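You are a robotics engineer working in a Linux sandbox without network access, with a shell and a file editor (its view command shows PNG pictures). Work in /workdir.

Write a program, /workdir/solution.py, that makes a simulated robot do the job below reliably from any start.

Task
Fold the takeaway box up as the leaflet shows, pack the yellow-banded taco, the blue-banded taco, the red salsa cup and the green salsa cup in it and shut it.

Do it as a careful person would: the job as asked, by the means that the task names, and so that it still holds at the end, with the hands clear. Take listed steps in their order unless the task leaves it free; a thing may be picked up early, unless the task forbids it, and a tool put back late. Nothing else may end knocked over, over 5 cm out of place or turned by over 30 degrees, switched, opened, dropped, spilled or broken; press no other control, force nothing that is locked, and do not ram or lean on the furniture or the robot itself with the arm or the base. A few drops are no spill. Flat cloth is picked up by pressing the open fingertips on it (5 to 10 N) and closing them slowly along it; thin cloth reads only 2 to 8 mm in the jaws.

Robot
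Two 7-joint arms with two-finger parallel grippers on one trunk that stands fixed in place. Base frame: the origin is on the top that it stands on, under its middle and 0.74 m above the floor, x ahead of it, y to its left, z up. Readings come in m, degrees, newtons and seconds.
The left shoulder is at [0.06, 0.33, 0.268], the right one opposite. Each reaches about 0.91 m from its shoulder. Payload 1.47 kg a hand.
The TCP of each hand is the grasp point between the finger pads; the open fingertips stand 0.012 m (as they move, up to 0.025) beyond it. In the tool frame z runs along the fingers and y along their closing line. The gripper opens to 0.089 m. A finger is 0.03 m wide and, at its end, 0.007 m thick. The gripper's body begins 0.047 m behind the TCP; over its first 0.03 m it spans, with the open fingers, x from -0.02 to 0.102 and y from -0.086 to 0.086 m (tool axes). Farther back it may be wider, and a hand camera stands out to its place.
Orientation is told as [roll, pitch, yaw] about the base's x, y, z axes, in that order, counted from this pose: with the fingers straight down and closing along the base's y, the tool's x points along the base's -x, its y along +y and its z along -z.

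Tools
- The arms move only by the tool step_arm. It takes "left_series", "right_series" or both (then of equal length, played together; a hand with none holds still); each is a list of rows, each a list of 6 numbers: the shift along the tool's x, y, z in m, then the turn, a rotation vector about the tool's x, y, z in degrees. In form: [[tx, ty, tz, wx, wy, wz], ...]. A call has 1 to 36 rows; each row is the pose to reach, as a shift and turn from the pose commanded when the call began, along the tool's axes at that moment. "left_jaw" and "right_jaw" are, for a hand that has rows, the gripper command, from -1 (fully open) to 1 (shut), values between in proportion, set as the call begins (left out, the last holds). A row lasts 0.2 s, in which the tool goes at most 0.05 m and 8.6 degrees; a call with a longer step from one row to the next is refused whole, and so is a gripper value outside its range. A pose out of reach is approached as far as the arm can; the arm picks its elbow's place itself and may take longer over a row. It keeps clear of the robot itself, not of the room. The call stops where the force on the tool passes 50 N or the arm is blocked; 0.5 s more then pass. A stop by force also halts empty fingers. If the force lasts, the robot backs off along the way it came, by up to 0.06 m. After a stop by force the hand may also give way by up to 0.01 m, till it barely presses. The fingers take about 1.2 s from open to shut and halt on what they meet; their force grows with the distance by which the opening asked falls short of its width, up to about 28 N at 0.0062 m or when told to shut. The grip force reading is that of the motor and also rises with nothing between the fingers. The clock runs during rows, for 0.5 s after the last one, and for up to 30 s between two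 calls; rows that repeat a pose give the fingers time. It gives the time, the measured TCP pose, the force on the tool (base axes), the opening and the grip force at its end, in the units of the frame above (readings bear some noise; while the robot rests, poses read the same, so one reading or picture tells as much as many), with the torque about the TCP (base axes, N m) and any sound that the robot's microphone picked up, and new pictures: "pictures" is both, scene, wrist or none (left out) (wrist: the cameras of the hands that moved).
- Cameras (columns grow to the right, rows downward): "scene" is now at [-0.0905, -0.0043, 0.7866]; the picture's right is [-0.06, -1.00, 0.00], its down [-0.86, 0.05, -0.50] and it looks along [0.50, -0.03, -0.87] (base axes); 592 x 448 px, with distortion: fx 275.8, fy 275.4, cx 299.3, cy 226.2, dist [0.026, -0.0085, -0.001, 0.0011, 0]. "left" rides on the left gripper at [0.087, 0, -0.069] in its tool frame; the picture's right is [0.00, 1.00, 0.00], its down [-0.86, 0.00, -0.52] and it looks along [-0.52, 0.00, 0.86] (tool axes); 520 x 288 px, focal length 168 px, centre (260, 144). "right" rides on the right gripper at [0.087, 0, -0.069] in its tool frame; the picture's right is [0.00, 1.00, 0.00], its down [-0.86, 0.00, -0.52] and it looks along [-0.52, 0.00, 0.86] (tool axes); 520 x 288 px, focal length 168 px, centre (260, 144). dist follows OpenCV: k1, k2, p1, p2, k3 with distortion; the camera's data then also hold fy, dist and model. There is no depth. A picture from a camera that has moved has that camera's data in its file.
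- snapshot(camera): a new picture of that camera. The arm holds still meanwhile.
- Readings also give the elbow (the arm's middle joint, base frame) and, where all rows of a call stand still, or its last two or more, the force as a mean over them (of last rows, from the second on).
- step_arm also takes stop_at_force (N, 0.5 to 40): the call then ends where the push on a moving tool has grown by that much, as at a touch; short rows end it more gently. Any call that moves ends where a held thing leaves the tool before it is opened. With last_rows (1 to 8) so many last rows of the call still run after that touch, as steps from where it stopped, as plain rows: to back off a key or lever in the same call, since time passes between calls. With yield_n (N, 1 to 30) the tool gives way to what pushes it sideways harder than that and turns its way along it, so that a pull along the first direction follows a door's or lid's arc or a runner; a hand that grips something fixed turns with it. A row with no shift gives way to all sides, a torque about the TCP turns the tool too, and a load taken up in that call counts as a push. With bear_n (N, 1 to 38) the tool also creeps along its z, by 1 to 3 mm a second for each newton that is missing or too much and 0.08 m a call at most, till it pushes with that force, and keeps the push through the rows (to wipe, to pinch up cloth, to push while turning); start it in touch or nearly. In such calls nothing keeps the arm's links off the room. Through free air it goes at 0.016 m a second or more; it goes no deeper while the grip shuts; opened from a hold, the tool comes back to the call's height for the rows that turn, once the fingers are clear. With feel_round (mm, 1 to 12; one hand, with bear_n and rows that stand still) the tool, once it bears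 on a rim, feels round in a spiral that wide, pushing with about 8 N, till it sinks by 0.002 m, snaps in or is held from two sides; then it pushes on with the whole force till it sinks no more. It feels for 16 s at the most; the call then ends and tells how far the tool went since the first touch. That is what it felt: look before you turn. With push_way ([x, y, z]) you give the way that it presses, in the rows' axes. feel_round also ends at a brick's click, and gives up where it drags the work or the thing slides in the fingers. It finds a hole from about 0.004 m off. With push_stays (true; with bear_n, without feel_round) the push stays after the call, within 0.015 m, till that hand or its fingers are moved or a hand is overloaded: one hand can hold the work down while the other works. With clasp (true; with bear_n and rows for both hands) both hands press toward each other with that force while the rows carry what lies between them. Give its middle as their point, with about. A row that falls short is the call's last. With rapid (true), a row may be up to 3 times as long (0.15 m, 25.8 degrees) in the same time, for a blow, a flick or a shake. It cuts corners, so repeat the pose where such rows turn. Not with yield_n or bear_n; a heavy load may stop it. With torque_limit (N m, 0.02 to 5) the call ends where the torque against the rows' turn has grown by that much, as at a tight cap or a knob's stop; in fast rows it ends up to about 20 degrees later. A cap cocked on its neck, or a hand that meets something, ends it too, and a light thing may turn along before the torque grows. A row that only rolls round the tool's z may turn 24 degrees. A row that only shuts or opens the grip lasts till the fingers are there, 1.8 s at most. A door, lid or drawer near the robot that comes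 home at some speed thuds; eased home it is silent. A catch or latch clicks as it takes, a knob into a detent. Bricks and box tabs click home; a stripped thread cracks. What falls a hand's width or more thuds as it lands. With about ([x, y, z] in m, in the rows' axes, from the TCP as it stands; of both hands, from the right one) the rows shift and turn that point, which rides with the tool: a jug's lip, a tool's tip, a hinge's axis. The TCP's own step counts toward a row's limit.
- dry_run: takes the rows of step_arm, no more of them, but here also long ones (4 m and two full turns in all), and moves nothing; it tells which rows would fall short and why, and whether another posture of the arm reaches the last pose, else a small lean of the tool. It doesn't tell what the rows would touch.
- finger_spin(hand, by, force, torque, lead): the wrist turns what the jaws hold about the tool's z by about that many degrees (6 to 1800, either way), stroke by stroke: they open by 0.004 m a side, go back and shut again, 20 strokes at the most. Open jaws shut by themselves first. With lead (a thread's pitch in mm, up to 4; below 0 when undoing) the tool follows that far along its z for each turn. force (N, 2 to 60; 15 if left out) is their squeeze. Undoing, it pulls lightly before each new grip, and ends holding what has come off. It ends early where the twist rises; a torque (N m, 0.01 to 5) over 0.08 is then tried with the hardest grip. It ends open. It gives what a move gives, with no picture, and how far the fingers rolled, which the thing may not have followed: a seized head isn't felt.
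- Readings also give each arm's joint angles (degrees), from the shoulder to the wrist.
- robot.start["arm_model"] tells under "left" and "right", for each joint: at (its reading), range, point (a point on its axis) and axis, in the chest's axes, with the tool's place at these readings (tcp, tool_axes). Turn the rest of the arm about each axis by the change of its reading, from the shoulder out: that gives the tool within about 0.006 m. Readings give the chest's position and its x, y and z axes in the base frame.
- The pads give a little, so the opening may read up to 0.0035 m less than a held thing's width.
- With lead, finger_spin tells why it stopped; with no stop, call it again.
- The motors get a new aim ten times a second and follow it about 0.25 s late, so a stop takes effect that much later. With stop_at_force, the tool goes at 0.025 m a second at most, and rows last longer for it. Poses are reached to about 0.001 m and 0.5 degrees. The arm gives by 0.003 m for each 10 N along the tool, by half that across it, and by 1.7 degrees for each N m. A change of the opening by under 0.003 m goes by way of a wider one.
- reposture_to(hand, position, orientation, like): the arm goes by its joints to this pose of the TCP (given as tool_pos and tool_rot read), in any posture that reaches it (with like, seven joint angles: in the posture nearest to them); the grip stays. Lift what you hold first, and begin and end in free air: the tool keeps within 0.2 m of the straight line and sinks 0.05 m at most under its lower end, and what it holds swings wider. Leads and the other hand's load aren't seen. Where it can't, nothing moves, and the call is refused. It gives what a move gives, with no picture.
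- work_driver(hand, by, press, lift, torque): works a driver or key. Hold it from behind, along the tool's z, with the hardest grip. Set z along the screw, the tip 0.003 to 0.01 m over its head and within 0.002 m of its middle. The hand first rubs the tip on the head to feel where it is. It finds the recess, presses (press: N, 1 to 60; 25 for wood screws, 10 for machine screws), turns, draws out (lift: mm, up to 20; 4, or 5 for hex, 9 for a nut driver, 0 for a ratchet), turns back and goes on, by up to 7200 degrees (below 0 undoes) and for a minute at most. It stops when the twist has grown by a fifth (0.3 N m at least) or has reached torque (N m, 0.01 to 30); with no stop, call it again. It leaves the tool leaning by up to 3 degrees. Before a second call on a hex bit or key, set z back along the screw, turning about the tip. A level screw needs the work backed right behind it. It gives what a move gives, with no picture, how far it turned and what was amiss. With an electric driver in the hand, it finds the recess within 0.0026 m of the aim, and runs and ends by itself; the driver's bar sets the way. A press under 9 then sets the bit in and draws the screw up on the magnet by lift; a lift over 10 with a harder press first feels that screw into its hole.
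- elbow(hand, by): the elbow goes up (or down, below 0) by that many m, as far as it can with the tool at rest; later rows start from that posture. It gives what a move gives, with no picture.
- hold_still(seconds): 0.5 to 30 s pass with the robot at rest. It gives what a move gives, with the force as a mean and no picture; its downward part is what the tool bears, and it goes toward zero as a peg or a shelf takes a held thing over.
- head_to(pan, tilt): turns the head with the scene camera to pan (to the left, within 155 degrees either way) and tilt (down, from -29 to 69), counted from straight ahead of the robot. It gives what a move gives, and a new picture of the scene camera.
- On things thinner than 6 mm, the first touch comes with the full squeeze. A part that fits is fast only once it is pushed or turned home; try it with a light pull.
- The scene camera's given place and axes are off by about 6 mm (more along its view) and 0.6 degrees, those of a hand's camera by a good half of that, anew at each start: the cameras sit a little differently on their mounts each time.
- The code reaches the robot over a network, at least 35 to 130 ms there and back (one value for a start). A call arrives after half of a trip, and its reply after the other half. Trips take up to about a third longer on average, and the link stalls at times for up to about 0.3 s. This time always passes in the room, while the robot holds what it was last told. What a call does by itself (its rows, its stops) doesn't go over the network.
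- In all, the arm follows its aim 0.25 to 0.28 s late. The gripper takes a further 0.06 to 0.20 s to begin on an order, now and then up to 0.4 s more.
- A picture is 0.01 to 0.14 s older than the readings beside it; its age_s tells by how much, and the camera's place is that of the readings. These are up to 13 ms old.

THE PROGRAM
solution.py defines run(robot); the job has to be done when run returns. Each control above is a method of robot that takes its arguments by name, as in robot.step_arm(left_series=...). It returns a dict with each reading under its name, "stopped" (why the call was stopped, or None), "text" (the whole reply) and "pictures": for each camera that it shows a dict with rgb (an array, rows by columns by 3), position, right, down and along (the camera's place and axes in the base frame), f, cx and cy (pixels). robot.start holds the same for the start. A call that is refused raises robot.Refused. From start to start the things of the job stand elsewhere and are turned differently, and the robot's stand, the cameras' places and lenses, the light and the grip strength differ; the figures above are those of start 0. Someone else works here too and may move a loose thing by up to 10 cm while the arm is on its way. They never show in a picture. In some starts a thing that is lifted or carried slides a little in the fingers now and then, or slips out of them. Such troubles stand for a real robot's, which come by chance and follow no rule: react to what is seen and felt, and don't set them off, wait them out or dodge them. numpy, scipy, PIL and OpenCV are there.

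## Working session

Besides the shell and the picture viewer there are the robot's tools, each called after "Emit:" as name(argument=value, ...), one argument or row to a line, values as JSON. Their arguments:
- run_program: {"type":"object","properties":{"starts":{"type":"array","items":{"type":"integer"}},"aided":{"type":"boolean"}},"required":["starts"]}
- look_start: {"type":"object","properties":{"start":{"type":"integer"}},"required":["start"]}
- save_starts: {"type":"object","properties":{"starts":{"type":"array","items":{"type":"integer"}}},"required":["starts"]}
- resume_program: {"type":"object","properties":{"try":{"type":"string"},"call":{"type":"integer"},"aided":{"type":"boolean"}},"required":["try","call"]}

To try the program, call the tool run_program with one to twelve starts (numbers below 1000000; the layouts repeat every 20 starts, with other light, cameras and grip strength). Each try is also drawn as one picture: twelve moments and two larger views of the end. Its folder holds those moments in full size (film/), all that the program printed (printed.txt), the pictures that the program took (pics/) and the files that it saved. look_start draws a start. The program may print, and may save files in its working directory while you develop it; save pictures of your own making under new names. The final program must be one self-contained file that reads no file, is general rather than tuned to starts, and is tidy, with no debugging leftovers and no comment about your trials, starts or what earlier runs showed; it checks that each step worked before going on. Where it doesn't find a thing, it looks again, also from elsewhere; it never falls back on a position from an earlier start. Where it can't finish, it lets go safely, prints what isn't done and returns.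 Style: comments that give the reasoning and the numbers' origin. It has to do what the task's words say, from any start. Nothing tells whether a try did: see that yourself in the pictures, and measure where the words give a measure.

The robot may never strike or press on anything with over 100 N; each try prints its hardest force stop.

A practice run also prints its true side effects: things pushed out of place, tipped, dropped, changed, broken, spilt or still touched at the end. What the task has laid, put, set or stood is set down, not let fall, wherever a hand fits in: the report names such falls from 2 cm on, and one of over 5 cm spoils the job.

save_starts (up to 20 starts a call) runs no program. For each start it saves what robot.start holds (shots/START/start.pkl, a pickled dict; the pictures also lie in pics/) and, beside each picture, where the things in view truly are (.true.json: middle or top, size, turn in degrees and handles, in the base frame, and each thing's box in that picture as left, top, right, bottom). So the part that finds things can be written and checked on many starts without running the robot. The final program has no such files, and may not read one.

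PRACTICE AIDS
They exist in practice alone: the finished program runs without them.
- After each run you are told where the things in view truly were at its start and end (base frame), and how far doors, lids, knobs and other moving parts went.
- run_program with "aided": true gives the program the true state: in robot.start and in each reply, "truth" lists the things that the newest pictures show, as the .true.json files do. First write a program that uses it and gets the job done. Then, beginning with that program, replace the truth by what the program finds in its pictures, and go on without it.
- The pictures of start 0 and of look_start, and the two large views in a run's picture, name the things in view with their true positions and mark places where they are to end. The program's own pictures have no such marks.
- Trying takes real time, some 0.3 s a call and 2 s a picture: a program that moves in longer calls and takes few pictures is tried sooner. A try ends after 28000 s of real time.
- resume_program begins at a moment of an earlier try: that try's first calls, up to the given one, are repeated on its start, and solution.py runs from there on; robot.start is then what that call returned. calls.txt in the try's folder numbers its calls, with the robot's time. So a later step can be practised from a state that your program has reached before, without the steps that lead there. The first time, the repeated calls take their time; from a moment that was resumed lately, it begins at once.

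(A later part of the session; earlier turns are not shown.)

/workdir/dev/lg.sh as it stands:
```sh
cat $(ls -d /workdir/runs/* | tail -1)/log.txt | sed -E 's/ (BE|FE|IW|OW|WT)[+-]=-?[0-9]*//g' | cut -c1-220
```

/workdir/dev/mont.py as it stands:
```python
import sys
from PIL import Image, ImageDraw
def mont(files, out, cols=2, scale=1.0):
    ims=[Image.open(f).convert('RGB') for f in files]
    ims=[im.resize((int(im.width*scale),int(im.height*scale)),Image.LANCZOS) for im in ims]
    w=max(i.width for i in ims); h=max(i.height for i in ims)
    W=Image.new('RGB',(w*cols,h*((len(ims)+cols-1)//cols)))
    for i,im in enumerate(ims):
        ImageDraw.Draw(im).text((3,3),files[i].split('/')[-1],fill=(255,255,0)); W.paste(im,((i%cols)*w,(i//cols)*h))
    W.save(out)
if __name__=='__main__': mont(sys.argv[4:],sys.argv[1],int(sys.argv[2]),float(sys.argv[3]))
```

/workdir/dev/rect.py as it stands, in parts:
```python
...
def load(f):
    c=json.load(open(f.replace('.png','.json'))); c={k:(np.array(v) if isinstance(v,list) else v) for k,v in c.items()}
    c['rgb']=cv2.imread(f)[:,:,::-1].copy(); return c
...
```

Emit:
resume_program(
  try="053_start9",
  call=250,
  aided=true,
)

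```text
start 9: the program ran to its end; ended at 660 s after 23 calls; force stops 0; side effects: none; picture: runs/056_start9/film.png
truly, at the start (base frame, m): takeaway box middle [0.252, 0.03, 0.002], turned 53.0 degrees; yellow-banded taco middle [0.269, -0.341, 0.014], turned 116.0 degrees; takeaway box inside top [0.248, 0.032, 0.003], turned 53.0 degrees; blue-banded taco middle [0.076, -0.187, 0.014], turned 151.0 degrees; red salsa cup middle [0.239, 0.415, 0.015], turned 137.0 degrees; green salsa cup middle [0.327, 0.348, 0.015], turned 154.0 degrees; takeaway box front wall middle [0.326, -0.026, 0.002], turned to 0.0 degrees (shut 90.0, open 0.0); takeaway box right front ear middle [0.399, 0.074, 0.002], turned to -0.0 degrees (shut 90.0, open 0.0); takeaway box right inner wall middle [0.367, 0.183, 0.002], turned to 0.0 degrees (shut 90.0, open 0.0); takeaway box left front ear middle [0.251, -0.124, 0.002], turned to -0.0 degrees (shut 90.0, open 0.0); takeaway box right wall top middle [0.348, 0.158, 0.002], turned to 0.0 degrees (shut 90.0, open 0.0); takeaway box right outer wall middle [0.328, 0.132, 0.002], turned to 0.0 degrees (shut 90.0, open 0.0); takeaway box right back ear middle [0.252, 0.184, 0.002], turned to 0.0 degrees (shut 90.0, open 0.0); takeaway box right lid wing middle [0.168, 0.228, 0.002], turned to 0.0 degrees (shut 90.0, open 0.0); takeaway box left outer wall middle [0.175, -0.072, 0.002], turned to 0.0 degrees (shut 90.0, open 0.0); takeaway box left wall top middle [0.156, -0.098, 0.002], turned to 0.0 degrees (shut 90.0, open 0.0)
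truly, at the end (base frame, m): takeaway box middle [0.316, -0.001, 0.002], turned 89.0 degrees; takeaway box back wall middle [0.253, 0.0, 0.031], turned to 91.3 degrees (shut 90.0, open 0.0); takeaway box lid middle [0.316, -0.001, 0.057], turned to 90.8 degrees (shut 90.0, open 0.0); takeaway box right lid wing middle [0.319, 0.083, 0.036], turned to 97.3 degrees (shut 90.0, open 0.0); takeaway box left inner wall middle [0.315, -0.092, 0.032], turned to 99.1 degrees (shut 90.0, open 0.0); takeaway box left wall top middle [0.314, -0.096, 0.06], turned to 80.0 degrees (shut 90.0, open 0.0); takeaway box right inner wall middle [0.318, 0.09, 0.032], turned to 94.0 degrees (shut 90.0, open 0.0); takeaway box left outer wall middle [0.314, -0.1, 0.031], turned to 89.6 degrees (shut 90.0, open 0.0); takeaway box right wall top middle [0.318, 0.094, 0.06], turned to 85.3 degrees (shut 90.0, open 0.0); takeaway box right outer wall middle [0.318, 0.097, 0.031], turned to 89.5 degrees (shut 90.0, open 0.0); takeaway box tuck flap middle [0.378, -0.002, 0.029], turned to 88.7 degrees (shut 90.0, open 0.0); takeaway box front wall middle [0.383, -0.002, 0.03], turned to 84.8 degrees (shut 90.0, open 0.0); takeaway box right front ear middle [0.356, 0.093, 0.032], turned to 89.5 degrees (shut 90.0, open 0.0); box leaflet middle [-0.179, 0.07, 0.133], turned 90.0 degrees
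truly, parts that move: takeaway box front wall turns from 90 (shut) to 0 (open) degrees: 0 at the start, 0 to 84.8 on the way, 84.8 at the end; takeaway box right front ear turns from 90 (shut) to 0 (open) degrees: -0 at the start, -0 to 89.5 on the way, 89.5 at the end; takeaway box right inner wall turns from 90 (shut) to 0 (open) degrees: 0 at the start, 0 to 94 on the way, 94 at the end; takeaway box left front ear turns from 90 (shut) to 0 (open) degrees: -0 at the start, -0 to 89.5 on the way, 89.5 at the end; takeaway box right wall top turns from 90 (shut) to 0 (open) degrees: 0 at the start, 0 to 85.7 on the way, 85.3 at the end; takeaway box right outer wall turns from 90 (shut) to 0 (open) degrees: 0 at the start, 0 to 89.5 on the way, 89.5 at the end; takeaway box right back ear turns from 90 (shut) to 0 (open) degrees: 0 at the start, 0 to 0 on the way, 0 at the end; takeaway box right lid wing turns from 90 (shut) to 0 (open) degrees: 0 at the start, 0 to 97.4 on the way, 97.3 at the end
```

```bash
cd /workdir; sh dev/lg.sh
```

```text
shut t587.0 L[-3.6,1.6,170.7] F[-0.4,-0.0,2.3] w63 e55 R[76.6,-249.7,119.7] F[0.1,0.2,-0.1] w0 e38 BW=91 FW=85 LW-=93 L=26 LW+=97 TF=73 box=[(0.31,-0.001,0.002,89.0,0)]
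stop t596.2 R[-80.1,0.3,25.6] F[0.4,0.1,1.3] w40 e44 BW=91 FW=85 L=26 LW+=97 TF=73 box=[(0.31,-0.001,0.002,89.0,0)]
shut t598.2 L[19.2,0.4,133.6] F[2.1,0.1,2.8] w64 e54 R[-80.3,0.2,25.6] F[-0.9,-0.0,0.5] w40 e44 BW=91 FW=85 L=39 LW+=97 TF=83 box=[(0.309,0.0,0.002,90.0,0)]
shut t600.5 L[26.5,0.9,107.8] F[5.4,0.8,7.0] w66 e53 R[-80.6,0.1,25.7] F[-2.3,0.1,0.4] w40 e44 BW=91 FW=85 L=48 LW+=97 TF=96 box=[(0.309,0.0,0.002,90.0,0)]
   !! ['stopped in row 8 (left hand): the held thing left the tool; the commanded pose is now the measured one']
shut t604.1 L[25.9,0.7,75.1] F[5.2,0.5,1.4] w63 e52 R[-81.4,0.3,25.2] F[-4.2,-0.1,1.1] w40 e44 BW=91 FW=85 L=75 LW+=97 TF=109 box=[(0.308,-0.001,0.002,89.0,0)]
shut t606.1 L[26.3,-0.3,71.3] F[3.9,1.5,1.8] w63 e53 R[-81.3,0.1,25.2] F[-4.0,-0.4,0.3] w40 e44 BW=91 FW=85 L=74 LW+=97 TF=104 box=[(0.308,-0.001,0.002,89.0,0)]
shut t607.9 L[30.0,-0.8,68.4] F[0.4,0.0,6.4] w63 e54 R[-80.3,0.2,25.3] F[-2.8,-0.5,0.5] w40 e44 BW=91 FW=85 L=79 LW+=97 TF=96 box=[(0.309,-0.002,0.002,89.0,0)]
   !! ['stopped in row 4 (left hand): the held thing left the tool; the commanded pose is now the measured one']
shut t610.2 L[39.9,0.5,64.0] F[1.4,-1.3,1.9] w62 e54 R[-79.0,0.5,25.2] F[0.5,0.1,0.7] w40 e44 BW=91 FW=85 L=86 LW+=97 TF=92 box=[(0.315,-0.001,0.002,89.0,0)]
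shut t612.0 L[45.9,0.5,61.3] F[-0.2,-0.1,1.8] w62 e54 R[-79.0,0.5,25.2] F[-0.4,-0.2,-0.0] w40 e44 BW=91 FW=85 L=88 LW+=97 TF=90 box=[(0.316,-0.001,0.002,89.0,0)]
shut t613.4 L[46.0,0.0,58.7] F[0.2,0.3,1.6] w62 e54 R[-79.0,0.5,25.2] F[0.3,0.0,-0.0] w40 e44 BW=91 FW=85 L=91 LW+=97 TF=89 box=[(0.316,-0.001,0.002,89.0,0)]
shut t614.8 L[45.7,-0.3,58.1] F[-0.8,3.7,8.0] w62 e54 R[-79.0,0.5,25.2] F[0.2,-0.1,0.3] w40 e44 BW=91 FW=85 L=91 LW+=97 TF=89 box=[(0.316,-0.001,0.002,89.0,0)]
press t614.8 L[45.7,-0.3,58.1] F[-0.8,3.7,8.0] w62 e54 BW=91 FW=85 L=91 LW+=97 TF=89 box=[(0.316,-0.001,0.002,89.0,0)]
held t631.2 L[45.7,-0.7,58.0] F[-0.6,3.2,7.3] w62 e54 BW=91 FW=85 L=91 LW+=97 TF=89 box=[(0.316,-0.001,0.002,89.0,0)]
shut t637.6 L[44.1,0.2,187.9] F[-0.1,-0.1,0.0] w62 e56 R[-79.0,0.5,25.2] F[0.1,-0.3,0.2] w40 e44 BW=91 FW=85 L=91 LW+=97 TF=89 box=[(0.316,-0.001,0.002,89.0,0)]
press t637.6 L[44.1,0.2,187.9] F[-0.1,-0.1,0.0] w62 e56 BW=91 FW=85 L=91 LW+=97 TF=89 box=[(0.316,-0.001,0.002,89.0,0)]
held t659.0 L[44.1,0.2,187.8] F[0.0,0.3,-0.0] w62 e56 BW=91 FW=85 L=91 LW+=97 TF=89 box=[(0.316,-0.001,0.002,89.0,0)]
look t659.7 BW=91 FW=85 L=91 LW+=97 TF=89 box=[(0.316,-0.001,0.002,89.0,0)]
frame [0.316, -0.001, 0.0] -1.1691
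```

```bash
cd /workdir; ls runs/056_start9/pics | tail -12 | tr '\n' ' '; python3 dev/mont.py /tmp/m.png 2 1.3 $(ls runs/056_start9/pics/*.png | tail -2)
```

```text
324_left.json 324_left.png 325_left.json 325_left.png 325_scene.json 325_scene.png 327_left.json 327_left.png 328_left.json 328_left.png 328_scene.json 328_scene.png 
```

View /tmp/m.png

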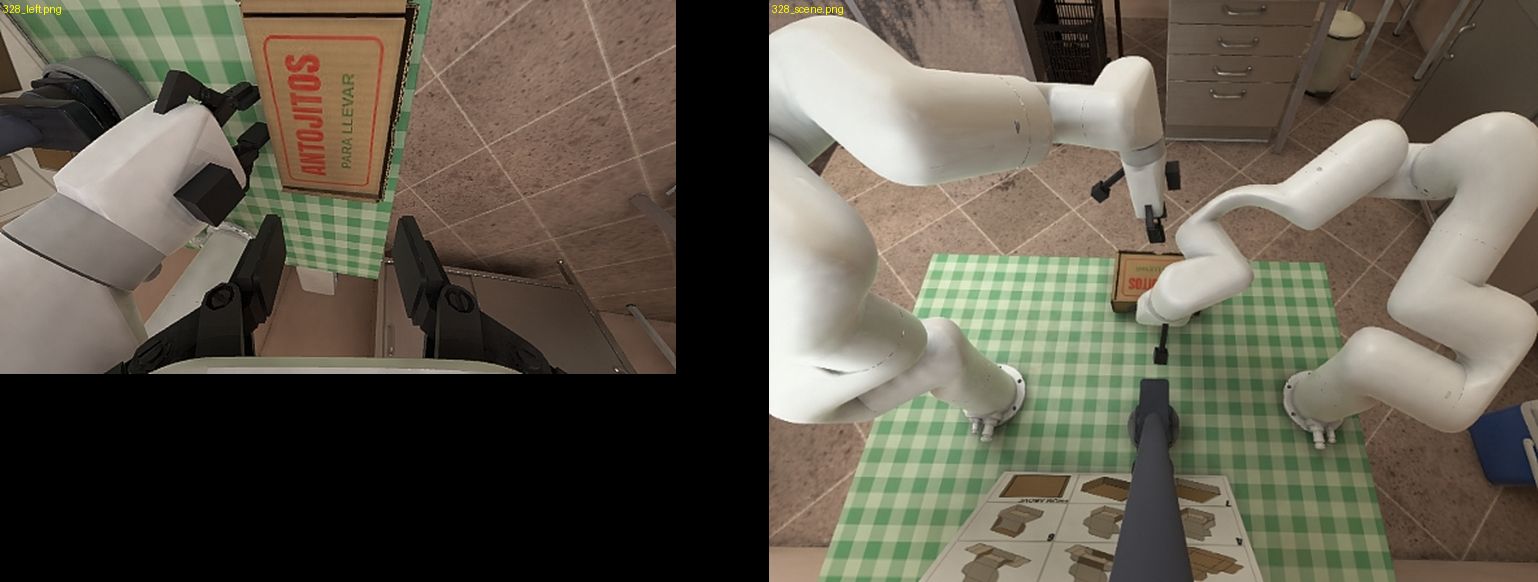

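```bash
cd /workdir; python3 dev/mont.py /tmp/m.png 3 1.0 $(ls runs/056_start9/pics/*_left.png | head -9); ls runs/056_start9/pics/*right.png
```

```text
runs/056_start9/pics/311_right.png
runs/056_start9/pics/315_right.png
runs/056_start9/pics/319_right.png
```

View /tmp/m.png

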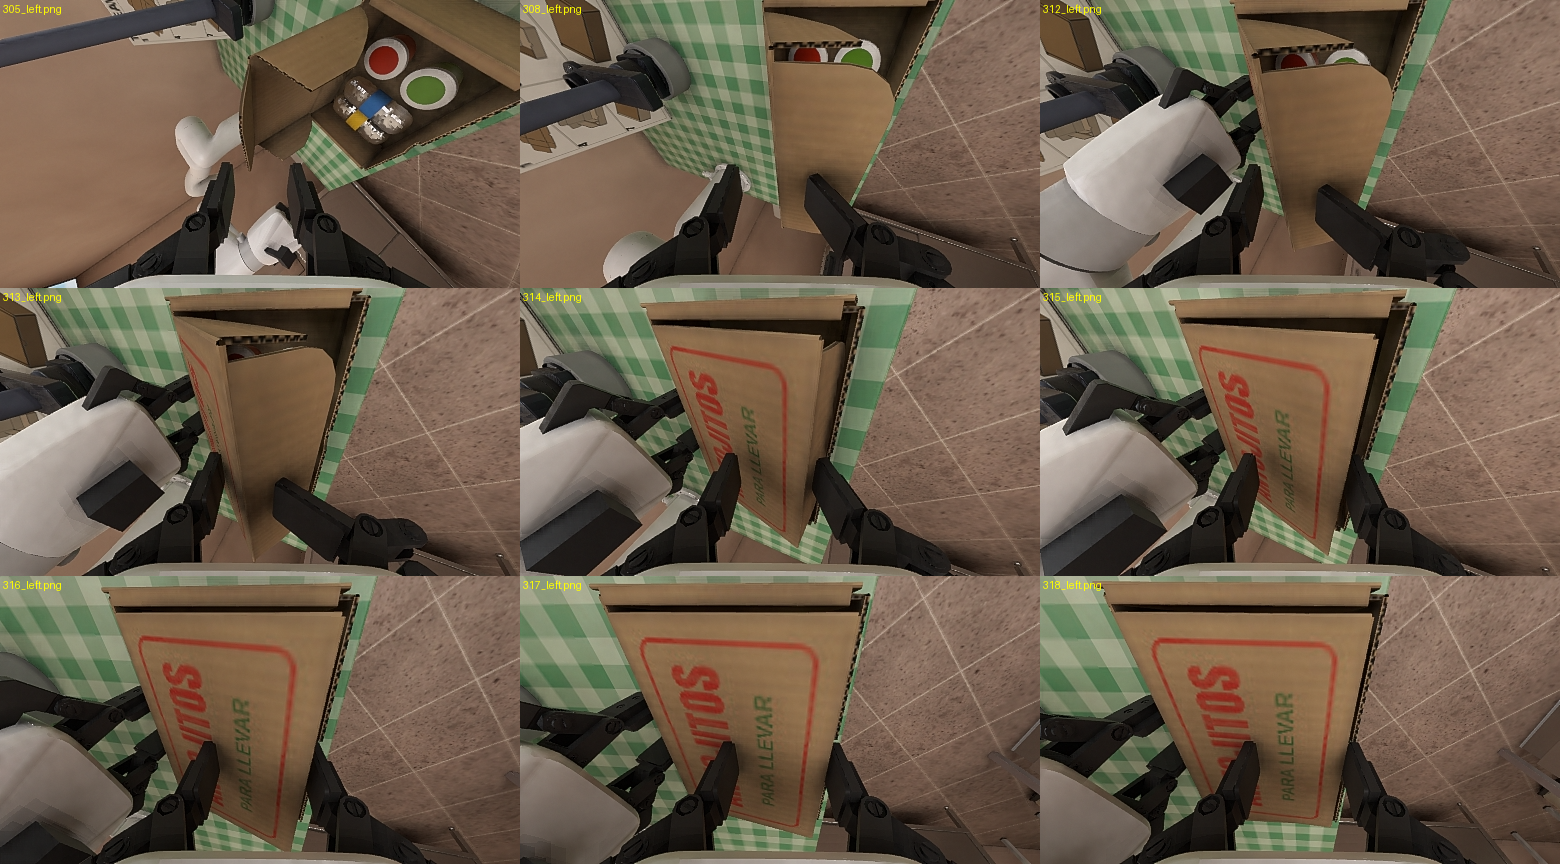

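```bash
cd /workdir; mkdir -p dev/old; cp dev/*.py dev/old/; python3 - <<'E'
import pickle,json,glob,numpy as np
for s in range(20):
    S=pickle.load(open(f'shots/{s}/start.pkl','rb')); th={}
    for f in glob.glob(f'shots/{s}/pics/*.true.json'):
        for t in json.load(open(f))['things']: th[t['name']]=t
    b=th['takeaway box']; mm=lambda v:(np.array(v)*1000).round().astype(int).tolist()
    print(s,mm(b['centre'][:2]),b['yaw']-90,'L',mm(S['left_tool_pos']),'R',mm(S['right_tool_pos']),*[n[:1]+str(mm(th[n]['centre'][:2]))+(str(int(th[n]['yaw'])) if 'taco' in n else '') for n in sorted(th) if n.endswith(('taco','cup'))],S['head pan, tilt'], {tuple(S[h+'_tool_rot']) for h in ('left','right')}-{(0,0,0)} or '')
E
cat dev/rect.py; cat runs/056_start9/pics/328_left.json; cat runs/056_start9/pics/328_scene.json
```

```text
0 [277, 38] -10.0 L [386, 303, 294] R [544, -94, 256] b[212, -279]111 g[306, 318] r[233, 344] y[93, -197]5 [-3.5, 59.9] 
1 [256, 61] 19.0 L [378, 267, 292] R [388, -50, 335] b[301, -331]68 g[336, 418] y[146, -191]112 [12.5, 66.5] 
2 [255, -86] -11.0 L [390, 39, 291] R [455, -324, 258] b[219, -377]-79 g[190, 233] r[98, 193] y[343, -319]-39 [-8.5, 64.3] 
3 [226, 87] -3.0 L [500, 332, 273] R [385, -72, 309] b[277, -345]19 r[364, 384] y[222, -231]-47 [-1.4, 61.6] {(0.0, 0.0, -0.1)}
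4 [273, 63] 2.0 L [445, 455, 314] R [460, -46, 252] b[151, -193]-50 r[314, 408] y[268, -254]-49 [11.9, 61.8] 
5 [250, 51] -4.0 L [413, 338, 286] R [461, -40, 247] b[208, -247]-72 g[314, 476] r[276, 365] y[77, -144]110 [12.4, 64.3] 
6 [182, -67] 30.0 L [462, -34, 289] R [87, -730, 340] b[112, -494]-22 g[200, 218] r[284, 193] y[230, -381]-167 [-21.7, 66.2] 
7 [276, 55] -26.0 L [364, 286, 341] R [444, -132, 283] b[269, -307]-139 g[202, 375] r[346, 324] y[79, -192]58 [10.8, 68.4] {(0.0, 0.1, 0.0)}
8 [259, 98] 25.0 L [456, 450, 268] R [459, -62, 235] b[303, -311]-159 r[329, 368] y[43, -164]147 [2.4, 70.6] 
9 [252, 30] -37.0 L [374, 272, 321] R [449, -110, 270] b[76, -187]151 g[327, 348] r[239, 415] y[269, -341]116 [0.9, 62.6] 
10 [244, 46] -25.0 L [464, 242, 245] R [455, -84, 277] b[53, -225]156 g[244, 399] r[191, 285] y[276, -335]-30 [0.1, 70.1] 
11 [169, -104] -17.0 L [490, -34, 266] R [68, -730, 306] b[57, -479]-73 g[203, 212] r[130, 202] y[245, -364]169 [-18.8, 68.2] 
12 [235, 66] 16.0 L [417, 200, 312] R [437, -153, 256] b[158, -267]101 g[270, 352] r[341, 288] y[319, -336]-53 [4.7, 61.6] 
13 [248, 20] -3.0 L [394, 242, 302] R [452, -100, 280] b[95, -182]42 g[302, 304] r[234, 329] y[280, -264]170 [1.5, 59.3] {(0.0, -0.1, 0.1)}
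14 [243, 103] -13.0 L [400, 282, 262] R [390, -36, 290] b[108, -184]-12 g[381, 282] r[276, 387] y[276, -258]-8 [10.6, 67.3] 
15 [200, -49] -8.0 L [543, -4, 235] R [104, -728, 298] b[168, -497]57 g[247, 258] r[25, 221] y[205, -375]-159 [-17.8, 67.9] 
16 [250, 114] -5.0 L [470, 449, 297] R [463, -5, 261] b[235, -320]-82 r[338, 374] y[79, -167]-168 [7.5, 69.1] 
17 [251, 46] 16.0 L [494, 293, 235] R [445, -126, 282] b[325, -338]-36 g[215, 402] r[304, 354] y[274, -207]-153 [-1.2, 64.0] 
18 [251, 105] -1.0 L [114, 727, 336] R [462, 18, 256] b[225, -248]106 g[165, 451] r[261, 390] y[309, -213]-87 [10.0, 62.4] 
19 [209, -59] 33.0 L [381, 91, 292] R [446, -316, 266] b[318, -328]-92 g[213, 369] r[244, 240] y[221, -340]117 [0.4, 61.6] 
import numpy as np, cv2, json, math
def load(f):
    c=json.load(open(f.replace('.png','.json'))); c={k:(np.array(v) if isinstance(v,list) else v) for k,v in c.items()}
    c['rgb']=cv2.imread(f)[:,:,::-1].copy(); return c
def proj(c,P):
    d=P-c['position']; x=d@c['right']; y=d@c['down']; z=d@c['along']; x=x/z; y=y/z
    if 'dist' in c:
        k1,k2,p1,p2,k3=c['dist']; r=x*x+y*y; s=1+k1*r+k2*r*r+k3*r**3
        x,y=x*s+2*p1*x*y+p2*(r+2*x*x), y*s+p1*(r+2*y*y)+2*p2*x*y
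    return np.stack([c['cx']+c['f']*x,c['cy']+c.get('fy',c['f'])*y],-1)
def rect(c,O,a,xr,yr,res,z=.003):
    X,Y=np.meshgrid(np.arange(xr[0],xr[1],res),np.arange(yr[0],yr[1],res),indexing='ij')
    ca,sa=math.cos(a),math.sin(a)
    P=np.stack([O[0]+ca*X-sa*Y,O[1]+sa*X+ca*Y,0*X+z],-1); uv=proj(c,P).astype(np.float32)
    return cv2.remap(c['rgb'],uv[...,0],uv[...,1],cv2.INTER_CUBIC)
{"position": [0.3705, 0.0989, 0.2582], "right": [0.984, -0.0345, -0.1745], "down": [0.0891, -0.7536, 0.6513], "along": [-0.154, -0.6564, -0.7385], "f": 168.5, "cx": 260.0, "cy": 144.0, "age_s": 0.028}{"position": [-0.0937, 0.0011, 0.7834], "right": [0.0158, -0.9999, 0.0], "down": [-0.8873, -0.0141, -0.4609], "along": [0.4609, 0.0073, -0.8874], "f": 286.2, "cx": 299.3, "cy": 226.2, "fy": 285.9, "dist": [0.026, -0.0085, -0.001, 0.0011, 0], "model": "radial", "age_s": 0.04}
```

```bash
cd /workdir; python3 dev/mont.py /tmp/m.png 3 0.9 shots/{11,0,6,15,19,18}/pics/*scene.png
```

```text
(no output)
```

View /tmp/m.png

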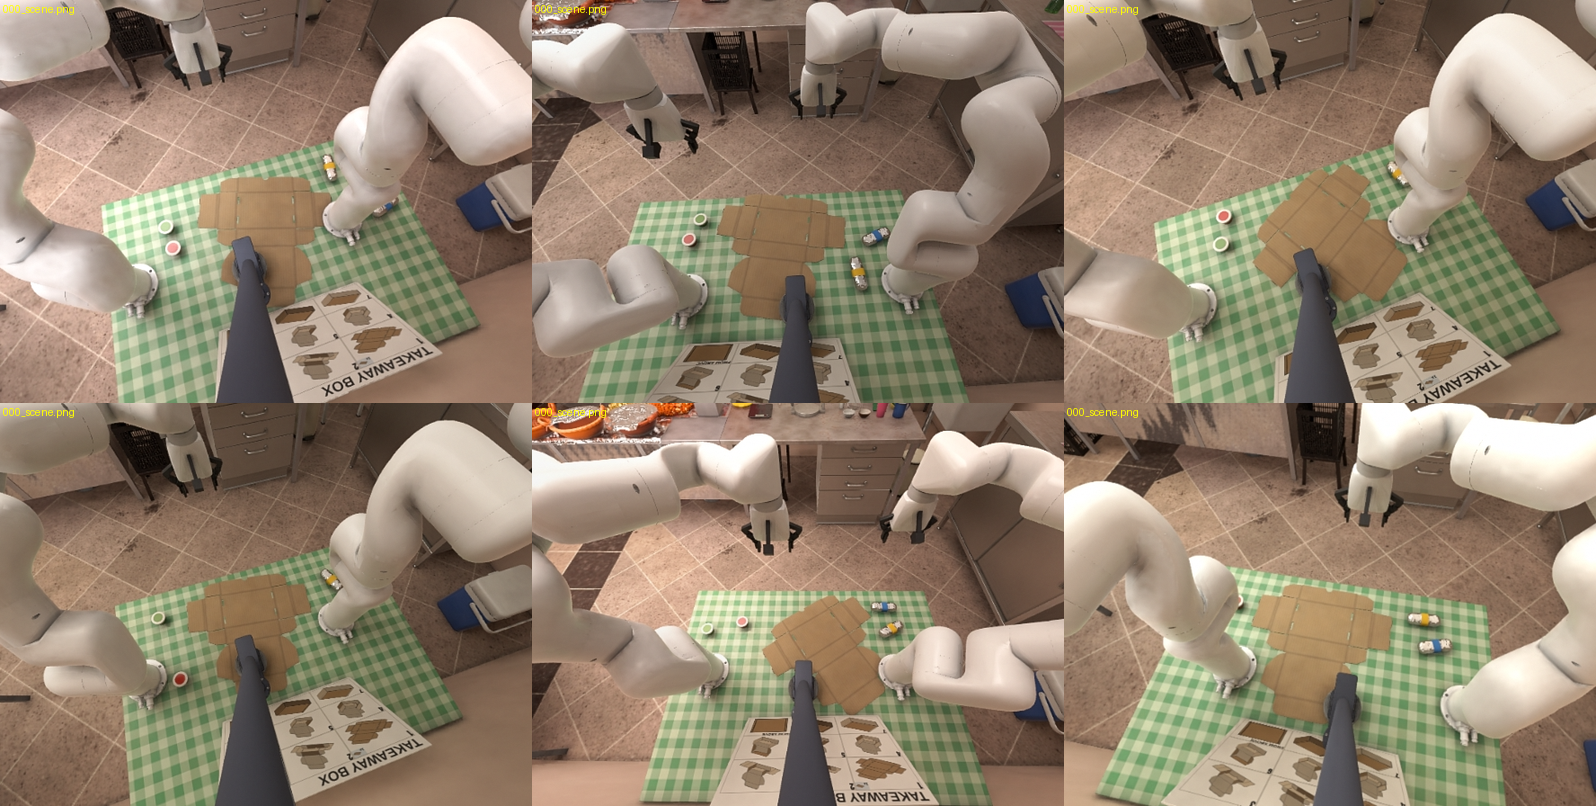

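```bash
cd /workdir; for r in 043 044 045 046 047 048; do echo == $r; grep -E "^(look|up|rel|free|down|held)" runs/${r}_start9/log.txt | sed -E 's/ [LR]\[[^]]*\] F\[[^]]*\] w[0-9]+( e[0-9]+)?//g' | cut -c1-150 | uniq -f2 | tail -12; done; cat dev/old/steps_old.py | head -0; sed -n '/^def run/,$p' runs/045_start9/solution.py; sed -n '/^def run/,$p' runs/048_start9/solution.py;  sed -n '/^def run/,$p' runs/043_start9/solution.py
```

```text
== 043
down t98.4 BW=21 FW=90 FE-=-36 OW-=1 FE+=-36 box=[(0.378,0.0,0.002,90.0,0)]
up t101.4 BW=21 FW=90 FE-=-36 FE+=-36 box=[(0.378,0.0,0.002,90.0,0)]
look t111.4 FW=90 FE+=-36 box=[(0.378,0.0,0.002,90.0,0)]
held t133.6 BW=145 FW=90 BE-=-21 LW-=1 L=1 BE+=-21 box=[(0.382,0.001,0.002,91.0,0)]
rel t137.6 BW=86 FW=90 LW-=1 BE+=-9 FE+=-36 box=[(0.382,0.001,0.002,91.0,0)]
look t149.2 BW=78 FW=90 BE-=-9 FE-=-36 LW-=1 BE+=-9 OW+=1 box=[(0.383,-0.006,0.002,91.0,0)]
rel t160.1 BW=76 FW=90 BE-=-9 FE-=-36 IW-=1 LW-=1 WT-=55 OW+=1 box=[(0.388,-0.006,0.002,88.0,0)]
look t171.0 BW=76 FW=90 BE+=-9 FE+=-36 box=[(0.389,-0.006,0.002,88.0,0)]
rel t181.8 BW=73 FW=90 BE+=-9 FE+=-36 IW+=1 WT+=55 box=[(0.4,-0.004,0.002,95.0,0)]
== 044
look t110.0 FW=90 FE+=-36 box=[(0.378,0.0,0.002,90.0,0)]
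held t132.2 BW=155 FW=90 BE-=-56 L=-1 BE+=-56 box=[(0.383,0.001,0.002,91.0,0)]
rel t136.2 BW=93 FW=90 LW-=1 BE+=-29 FE+=-36 box=[(0.383,0.001,0.002,91.0,0)]
free t140.8 LW-=1 BE+=-29 FE+=-36 box=[(0.383,0.001,0.002,91.0,0)]
== 045
look t132.4 BW=20 FW=90 FE+=-36 box=[(0.378,0.0,0.002,90.0,0)]
rel t143.3 BW=20 FW=90 FE+=-36 IW+=1 WT+=50 box=[(0.378,0.0,0.002,90.0,0)]
look t156.2 FE+=-36 IW+=4 WT+=58 box=[(0.381,-0.001,0.002,90.0,0)]
held t178.6 BW=148 BE-=-30 LW-=1 L=1 BE+=-30 IW+=4 WT+=58 box=[(0.387,0.001,0.002,92.0,0)]
rel t182.6 BW=88 IW-=1 LW-=1 WT-=49 BE+=-14 FE+=-36 IW+=4 WT+=58 box=[(0.383,0.0,0.002,91.0,0)]
free t186.2 BE-=-14 IW-=1 LW-=1 WT-=49 BE+=-14 FE+=-36 IW+=1 WT+=50 box=[(0.382,-0.001,0.002,91.0,0)]
look t194.6 BW=88 FW=90 BE-=-14 FE-=-36 IW-=1 LW-=1 WT-=49 L=1 IW+=1 box=[(0.382,-0.001,0.002,91.0,0)]
rel t207.4 BW=82 FW=90 BE-=-14 WT-=49 BE+=78 IW+=1 WT+=49 box=[(0.384,-0.001,0.002,90.0,0)]
rel t216.7 BW=82 FW=82 BE-=-14 WT-=49 BE+=78 FE+=78 IW+=1 WT+=49 box=[(0.384,-0.001,0.002,90.0,0)]
look t227.4 BW=82 FW=82 IW-=1 LW-=1 L=1 BE+=78 FE+=78 IW+=1 WT+=49 box=[(0.385,-0.001,0.002,90.0,0)]
rel t240.1 BW=81 FW=82 BE-=76 IW-=1 LW-=1 WT-=49 BE+=78 FE+=78 box=[(0.385,-0.001,0.002,90.0,0)]
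rel t249.3 BW=81 FW=82 BE-=76 FE-=78 IW-=1 LW-=1 WT-=49 BE+=78 FE+=78 WT+=49 box=[(0.385,-0.001,0.002,90.0,0)]
== 046
up t260.1 BW=79 FW=81 BE-=89 FE-=89 IW-=1 OW-=88 WT-=48 BE+=78 FE+=77 WT+=50 box=[(0.386,-0.001,0.002,90.0,0)]
rel t261.7 BW=79 FW=81 BE-=77 FE-=78 IW-=1 OW-=45 WT-=48 BE+=78 FE+=77 WT+=50 box=[(0.386,-0.001,0.002,90.0,0)]
down t268.9 BW=81 FW=82 BE-=94 FE-=93 IW-=71 OW-=91 WT-=65 BE+=78 FE+=77 box=[(0.386,-0.001,0.002,90.0,0)]
rel t279.0 BW=84 FW=84 BE-=90 IW-=107 L=1 BE+=78 FE+=77 IW+=1 WT+=50 box=[(0.386,-0.001,0.002,90.0,0)]
== 047
rel t290.5 BW=84 FW=84 BE-=90 IW-=96 BE+=78 FE+=77 IW+=1 WT+=50 box=[(0.386,-0.002,0.002,90.0,0)]
== 048
up t260.0 BW=79 FW=81 BE-=89 FE-=89 IW-=1 OW-=87 WT-=48 BE+=78 FE+=77 WT+=50 box=[(0.386,-0.001,0.002,90.0,0)]
rel t261.8 BW=79 FW=81 BE-=77 FE-=78 IW-=1 OW-=44 WT-=48 BE+=78 FE+=77 WT+=50 box=[(0.386,-0.001,0.002,90.0,0)]
down t268.2 BW=80 FW=82 BE-=93 FE-=91 IW-=77 OW-=90 WT-=60 BE+=78 FE+=77 box=[(0.386,-0.001,0.002,90.0,0)]
rel t282.5 BW=84 FW=84 BE-=90 IW-=100 L=1 BE+=78 FE+=77 IW+=1 WT+=50 box=[(0.386,-0.001,0.002,90.0,0)]
look t295.2 BW=84 FW=84 BE-=90 FE-=90 IW-=100 LW-=1 OW-=90 WT-=80 L=1 IW+=1 WT+=50 box=[(0.384,0.0,0.002,90.0,1)]
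up t302.8 BW=84 FW=84 FE-=90 IW-=99 OW-=90 WT-=80 BE+=90 FE+=90 IW+=1 OW+=90 WT+=49 box=[(0.385,0.0,0.002,90.0,0)]
rel t304.4 BW=84 FW=84 FE-=90 IW-=99 OW-=90 WT-=80 BE+=81 FE+=81 IW+=1 OW+=45 WT+=49 box=[(0.385,0.0,0.002,90.0,0)]
down t310.8 BE-=90 FE-=90 IW-=99 OW-=90 WT-=80 BE+=90 FE+=90 IW+=40 OW+=90 WT+=91 box=[(0.385,0.0,0.002,90.0,0)]
rel t326.1 BW=85 FW=85 BE-=90 FE-=90 IW-=99 LW-=1 OW-=90 WT-=80 L=1 IW+=92 WT+=87 box=[(0.385,0.0,0.002,90.0,0)]
look t333.2 BE-=90 FE-=90 IW-=99 LW-=1 OW-=90 WT-=80 BE+=90 FE+=90 IW+=92 OW+=90 WT+=87 box=[(0.386,0.0,0.002,90.0,0)]
up t343.1 BW=85 FW=85 L=1 BE+=90 FE+=90 IW+=94 OW+=90 WT+=86 box=[(0.33,-0.001,0.002,90.0,0)]
def run(robot):
    try: run2(robot)
    except AssertionError:
        import traceback; log(traceback.format_exc()[-300:])
def run2(robot):
    b=Bot(robot); b.O=np.array([.378,0,0]); b.a=0
    if MOCK: b.repo('left',b.P([.065,.045,.1],270)); b.repo('right',b.P([-.06,-.2,.16],-265))
    b.ang={'front':90,'back':21,'fear+':-36,'fear-':-36}
    for h in ('right','left'): crease_top(b,h); b.ang['top'+'-+'[h=='left']]=55
    b.move(right=b.P([-.06,-.2,.16],-200))
    back_wall(b,'right')
    b.ang['back']=90
    for h in ('left','right'):
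        k=OTHER[h]
        b.move(**{k:[b.P([.03,.17*SIDE[k],.15],270*SIDE[k],13,14*SIDE[k]),base_pose(b,k,.1)+[.015,0,0,0,0,0],base_pose(b,k,.03)],h:b.P([0,.2*SIDE[h],.12],270*SIDE[h],0,15*SIDE[h])},**W(k,0),**W(h,0)); hold(b,k,base_pose(b,k,.003)); look(b)
        fold_ear(b,h,-1,155); fold_ear(b,h,1,158)
        b.ang['fear'+'-+'[h=='left']]=b.ang['bear'+'-+'[h=='left']]=82
        if h=='left': unhold(b,k,[base_pose(b,k,.1)+[.015,0,0,0,0,0]])
    look(b)
def run(robot):
    try: run2(robot)
    except AssertionError:
        import traceback; log(traceback.format_exc()[-300:])
def run2(robot):
    b=Bot(robot); b.O=np.array([.385,-.001,0]); b.a=-.2
    if MOCK: b.repo('left',base_pose(b,'left',.003)); b.repo('right',b.P([0,-.14,.09],-270))
    b.ang={'front':82,'back':81,'fear+':78,'fear-':78,'bear+':78,'bear-':78,'top+':49,'top-':49}
    fold_side(b,'right')
    b.ang.update({'outer-':90,'top-':90,'inner-':90,'fear-':90,'bear-':90,'front':84,'back':84})
    leave_base(b,'left',[b.P([.05,.2,.15],200),wait_pose(b,'left')]); take_base(b,'right'); look(b)
    fold_side(b,'left')
    b.ang.update({'outer+':90,'top+':90,'inner+':90,'fear+':90,'bear+':90})
    leave_base(b,'right',[b.P([.05,-.2,.15],-200)]); look(b)
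    relocate(b,'left',.33,0)
    for w in (.05,.089): b.move(left=b.P([.0,.22,.15],180),lw=w,hold=5,pictures='wrist')
def run(robot):
    try: run2(robot)
    except AssertionError:
        import traceback; log(traceback.format_exc()[-300:])
def run2(robot):
    b=Bot(robot); b.O=np.array([.379,-.001,0]); b.a=0
    if MOCK: b.repo('left',park('left')); b.repo('right',b.P([.065,-.035,.15],-90))
    b.move(right=b.P([-.05,-.19,.17],-250))
    crease_back(b,'left',.376,0)
    if not MOCK and b.th['back wall']['now']<15: return
    back_wall(b,'right')
    for h in ('right','left'): crease_top(b,h)
    if not MOCK: return
    for h in ('left','right'):
        k=OTHER[h]
        b.move(**{k:[base_pose(b,k,.1),base_pose(b,k,.03)],h:b.P([0,.2*SIDE[h],.12],270*SIDE[h],0,15*SIDE[h])},**W(k,0)); hold(b,k,base_pose(b,k,.003)); look(b)
        fold_ear(b,h,-1,155); fold_ear(b,h,1,158)
        if h=='left': unhold(b,k,[base_pose(b,k,.1)])
    fold_side(b,'right')
```

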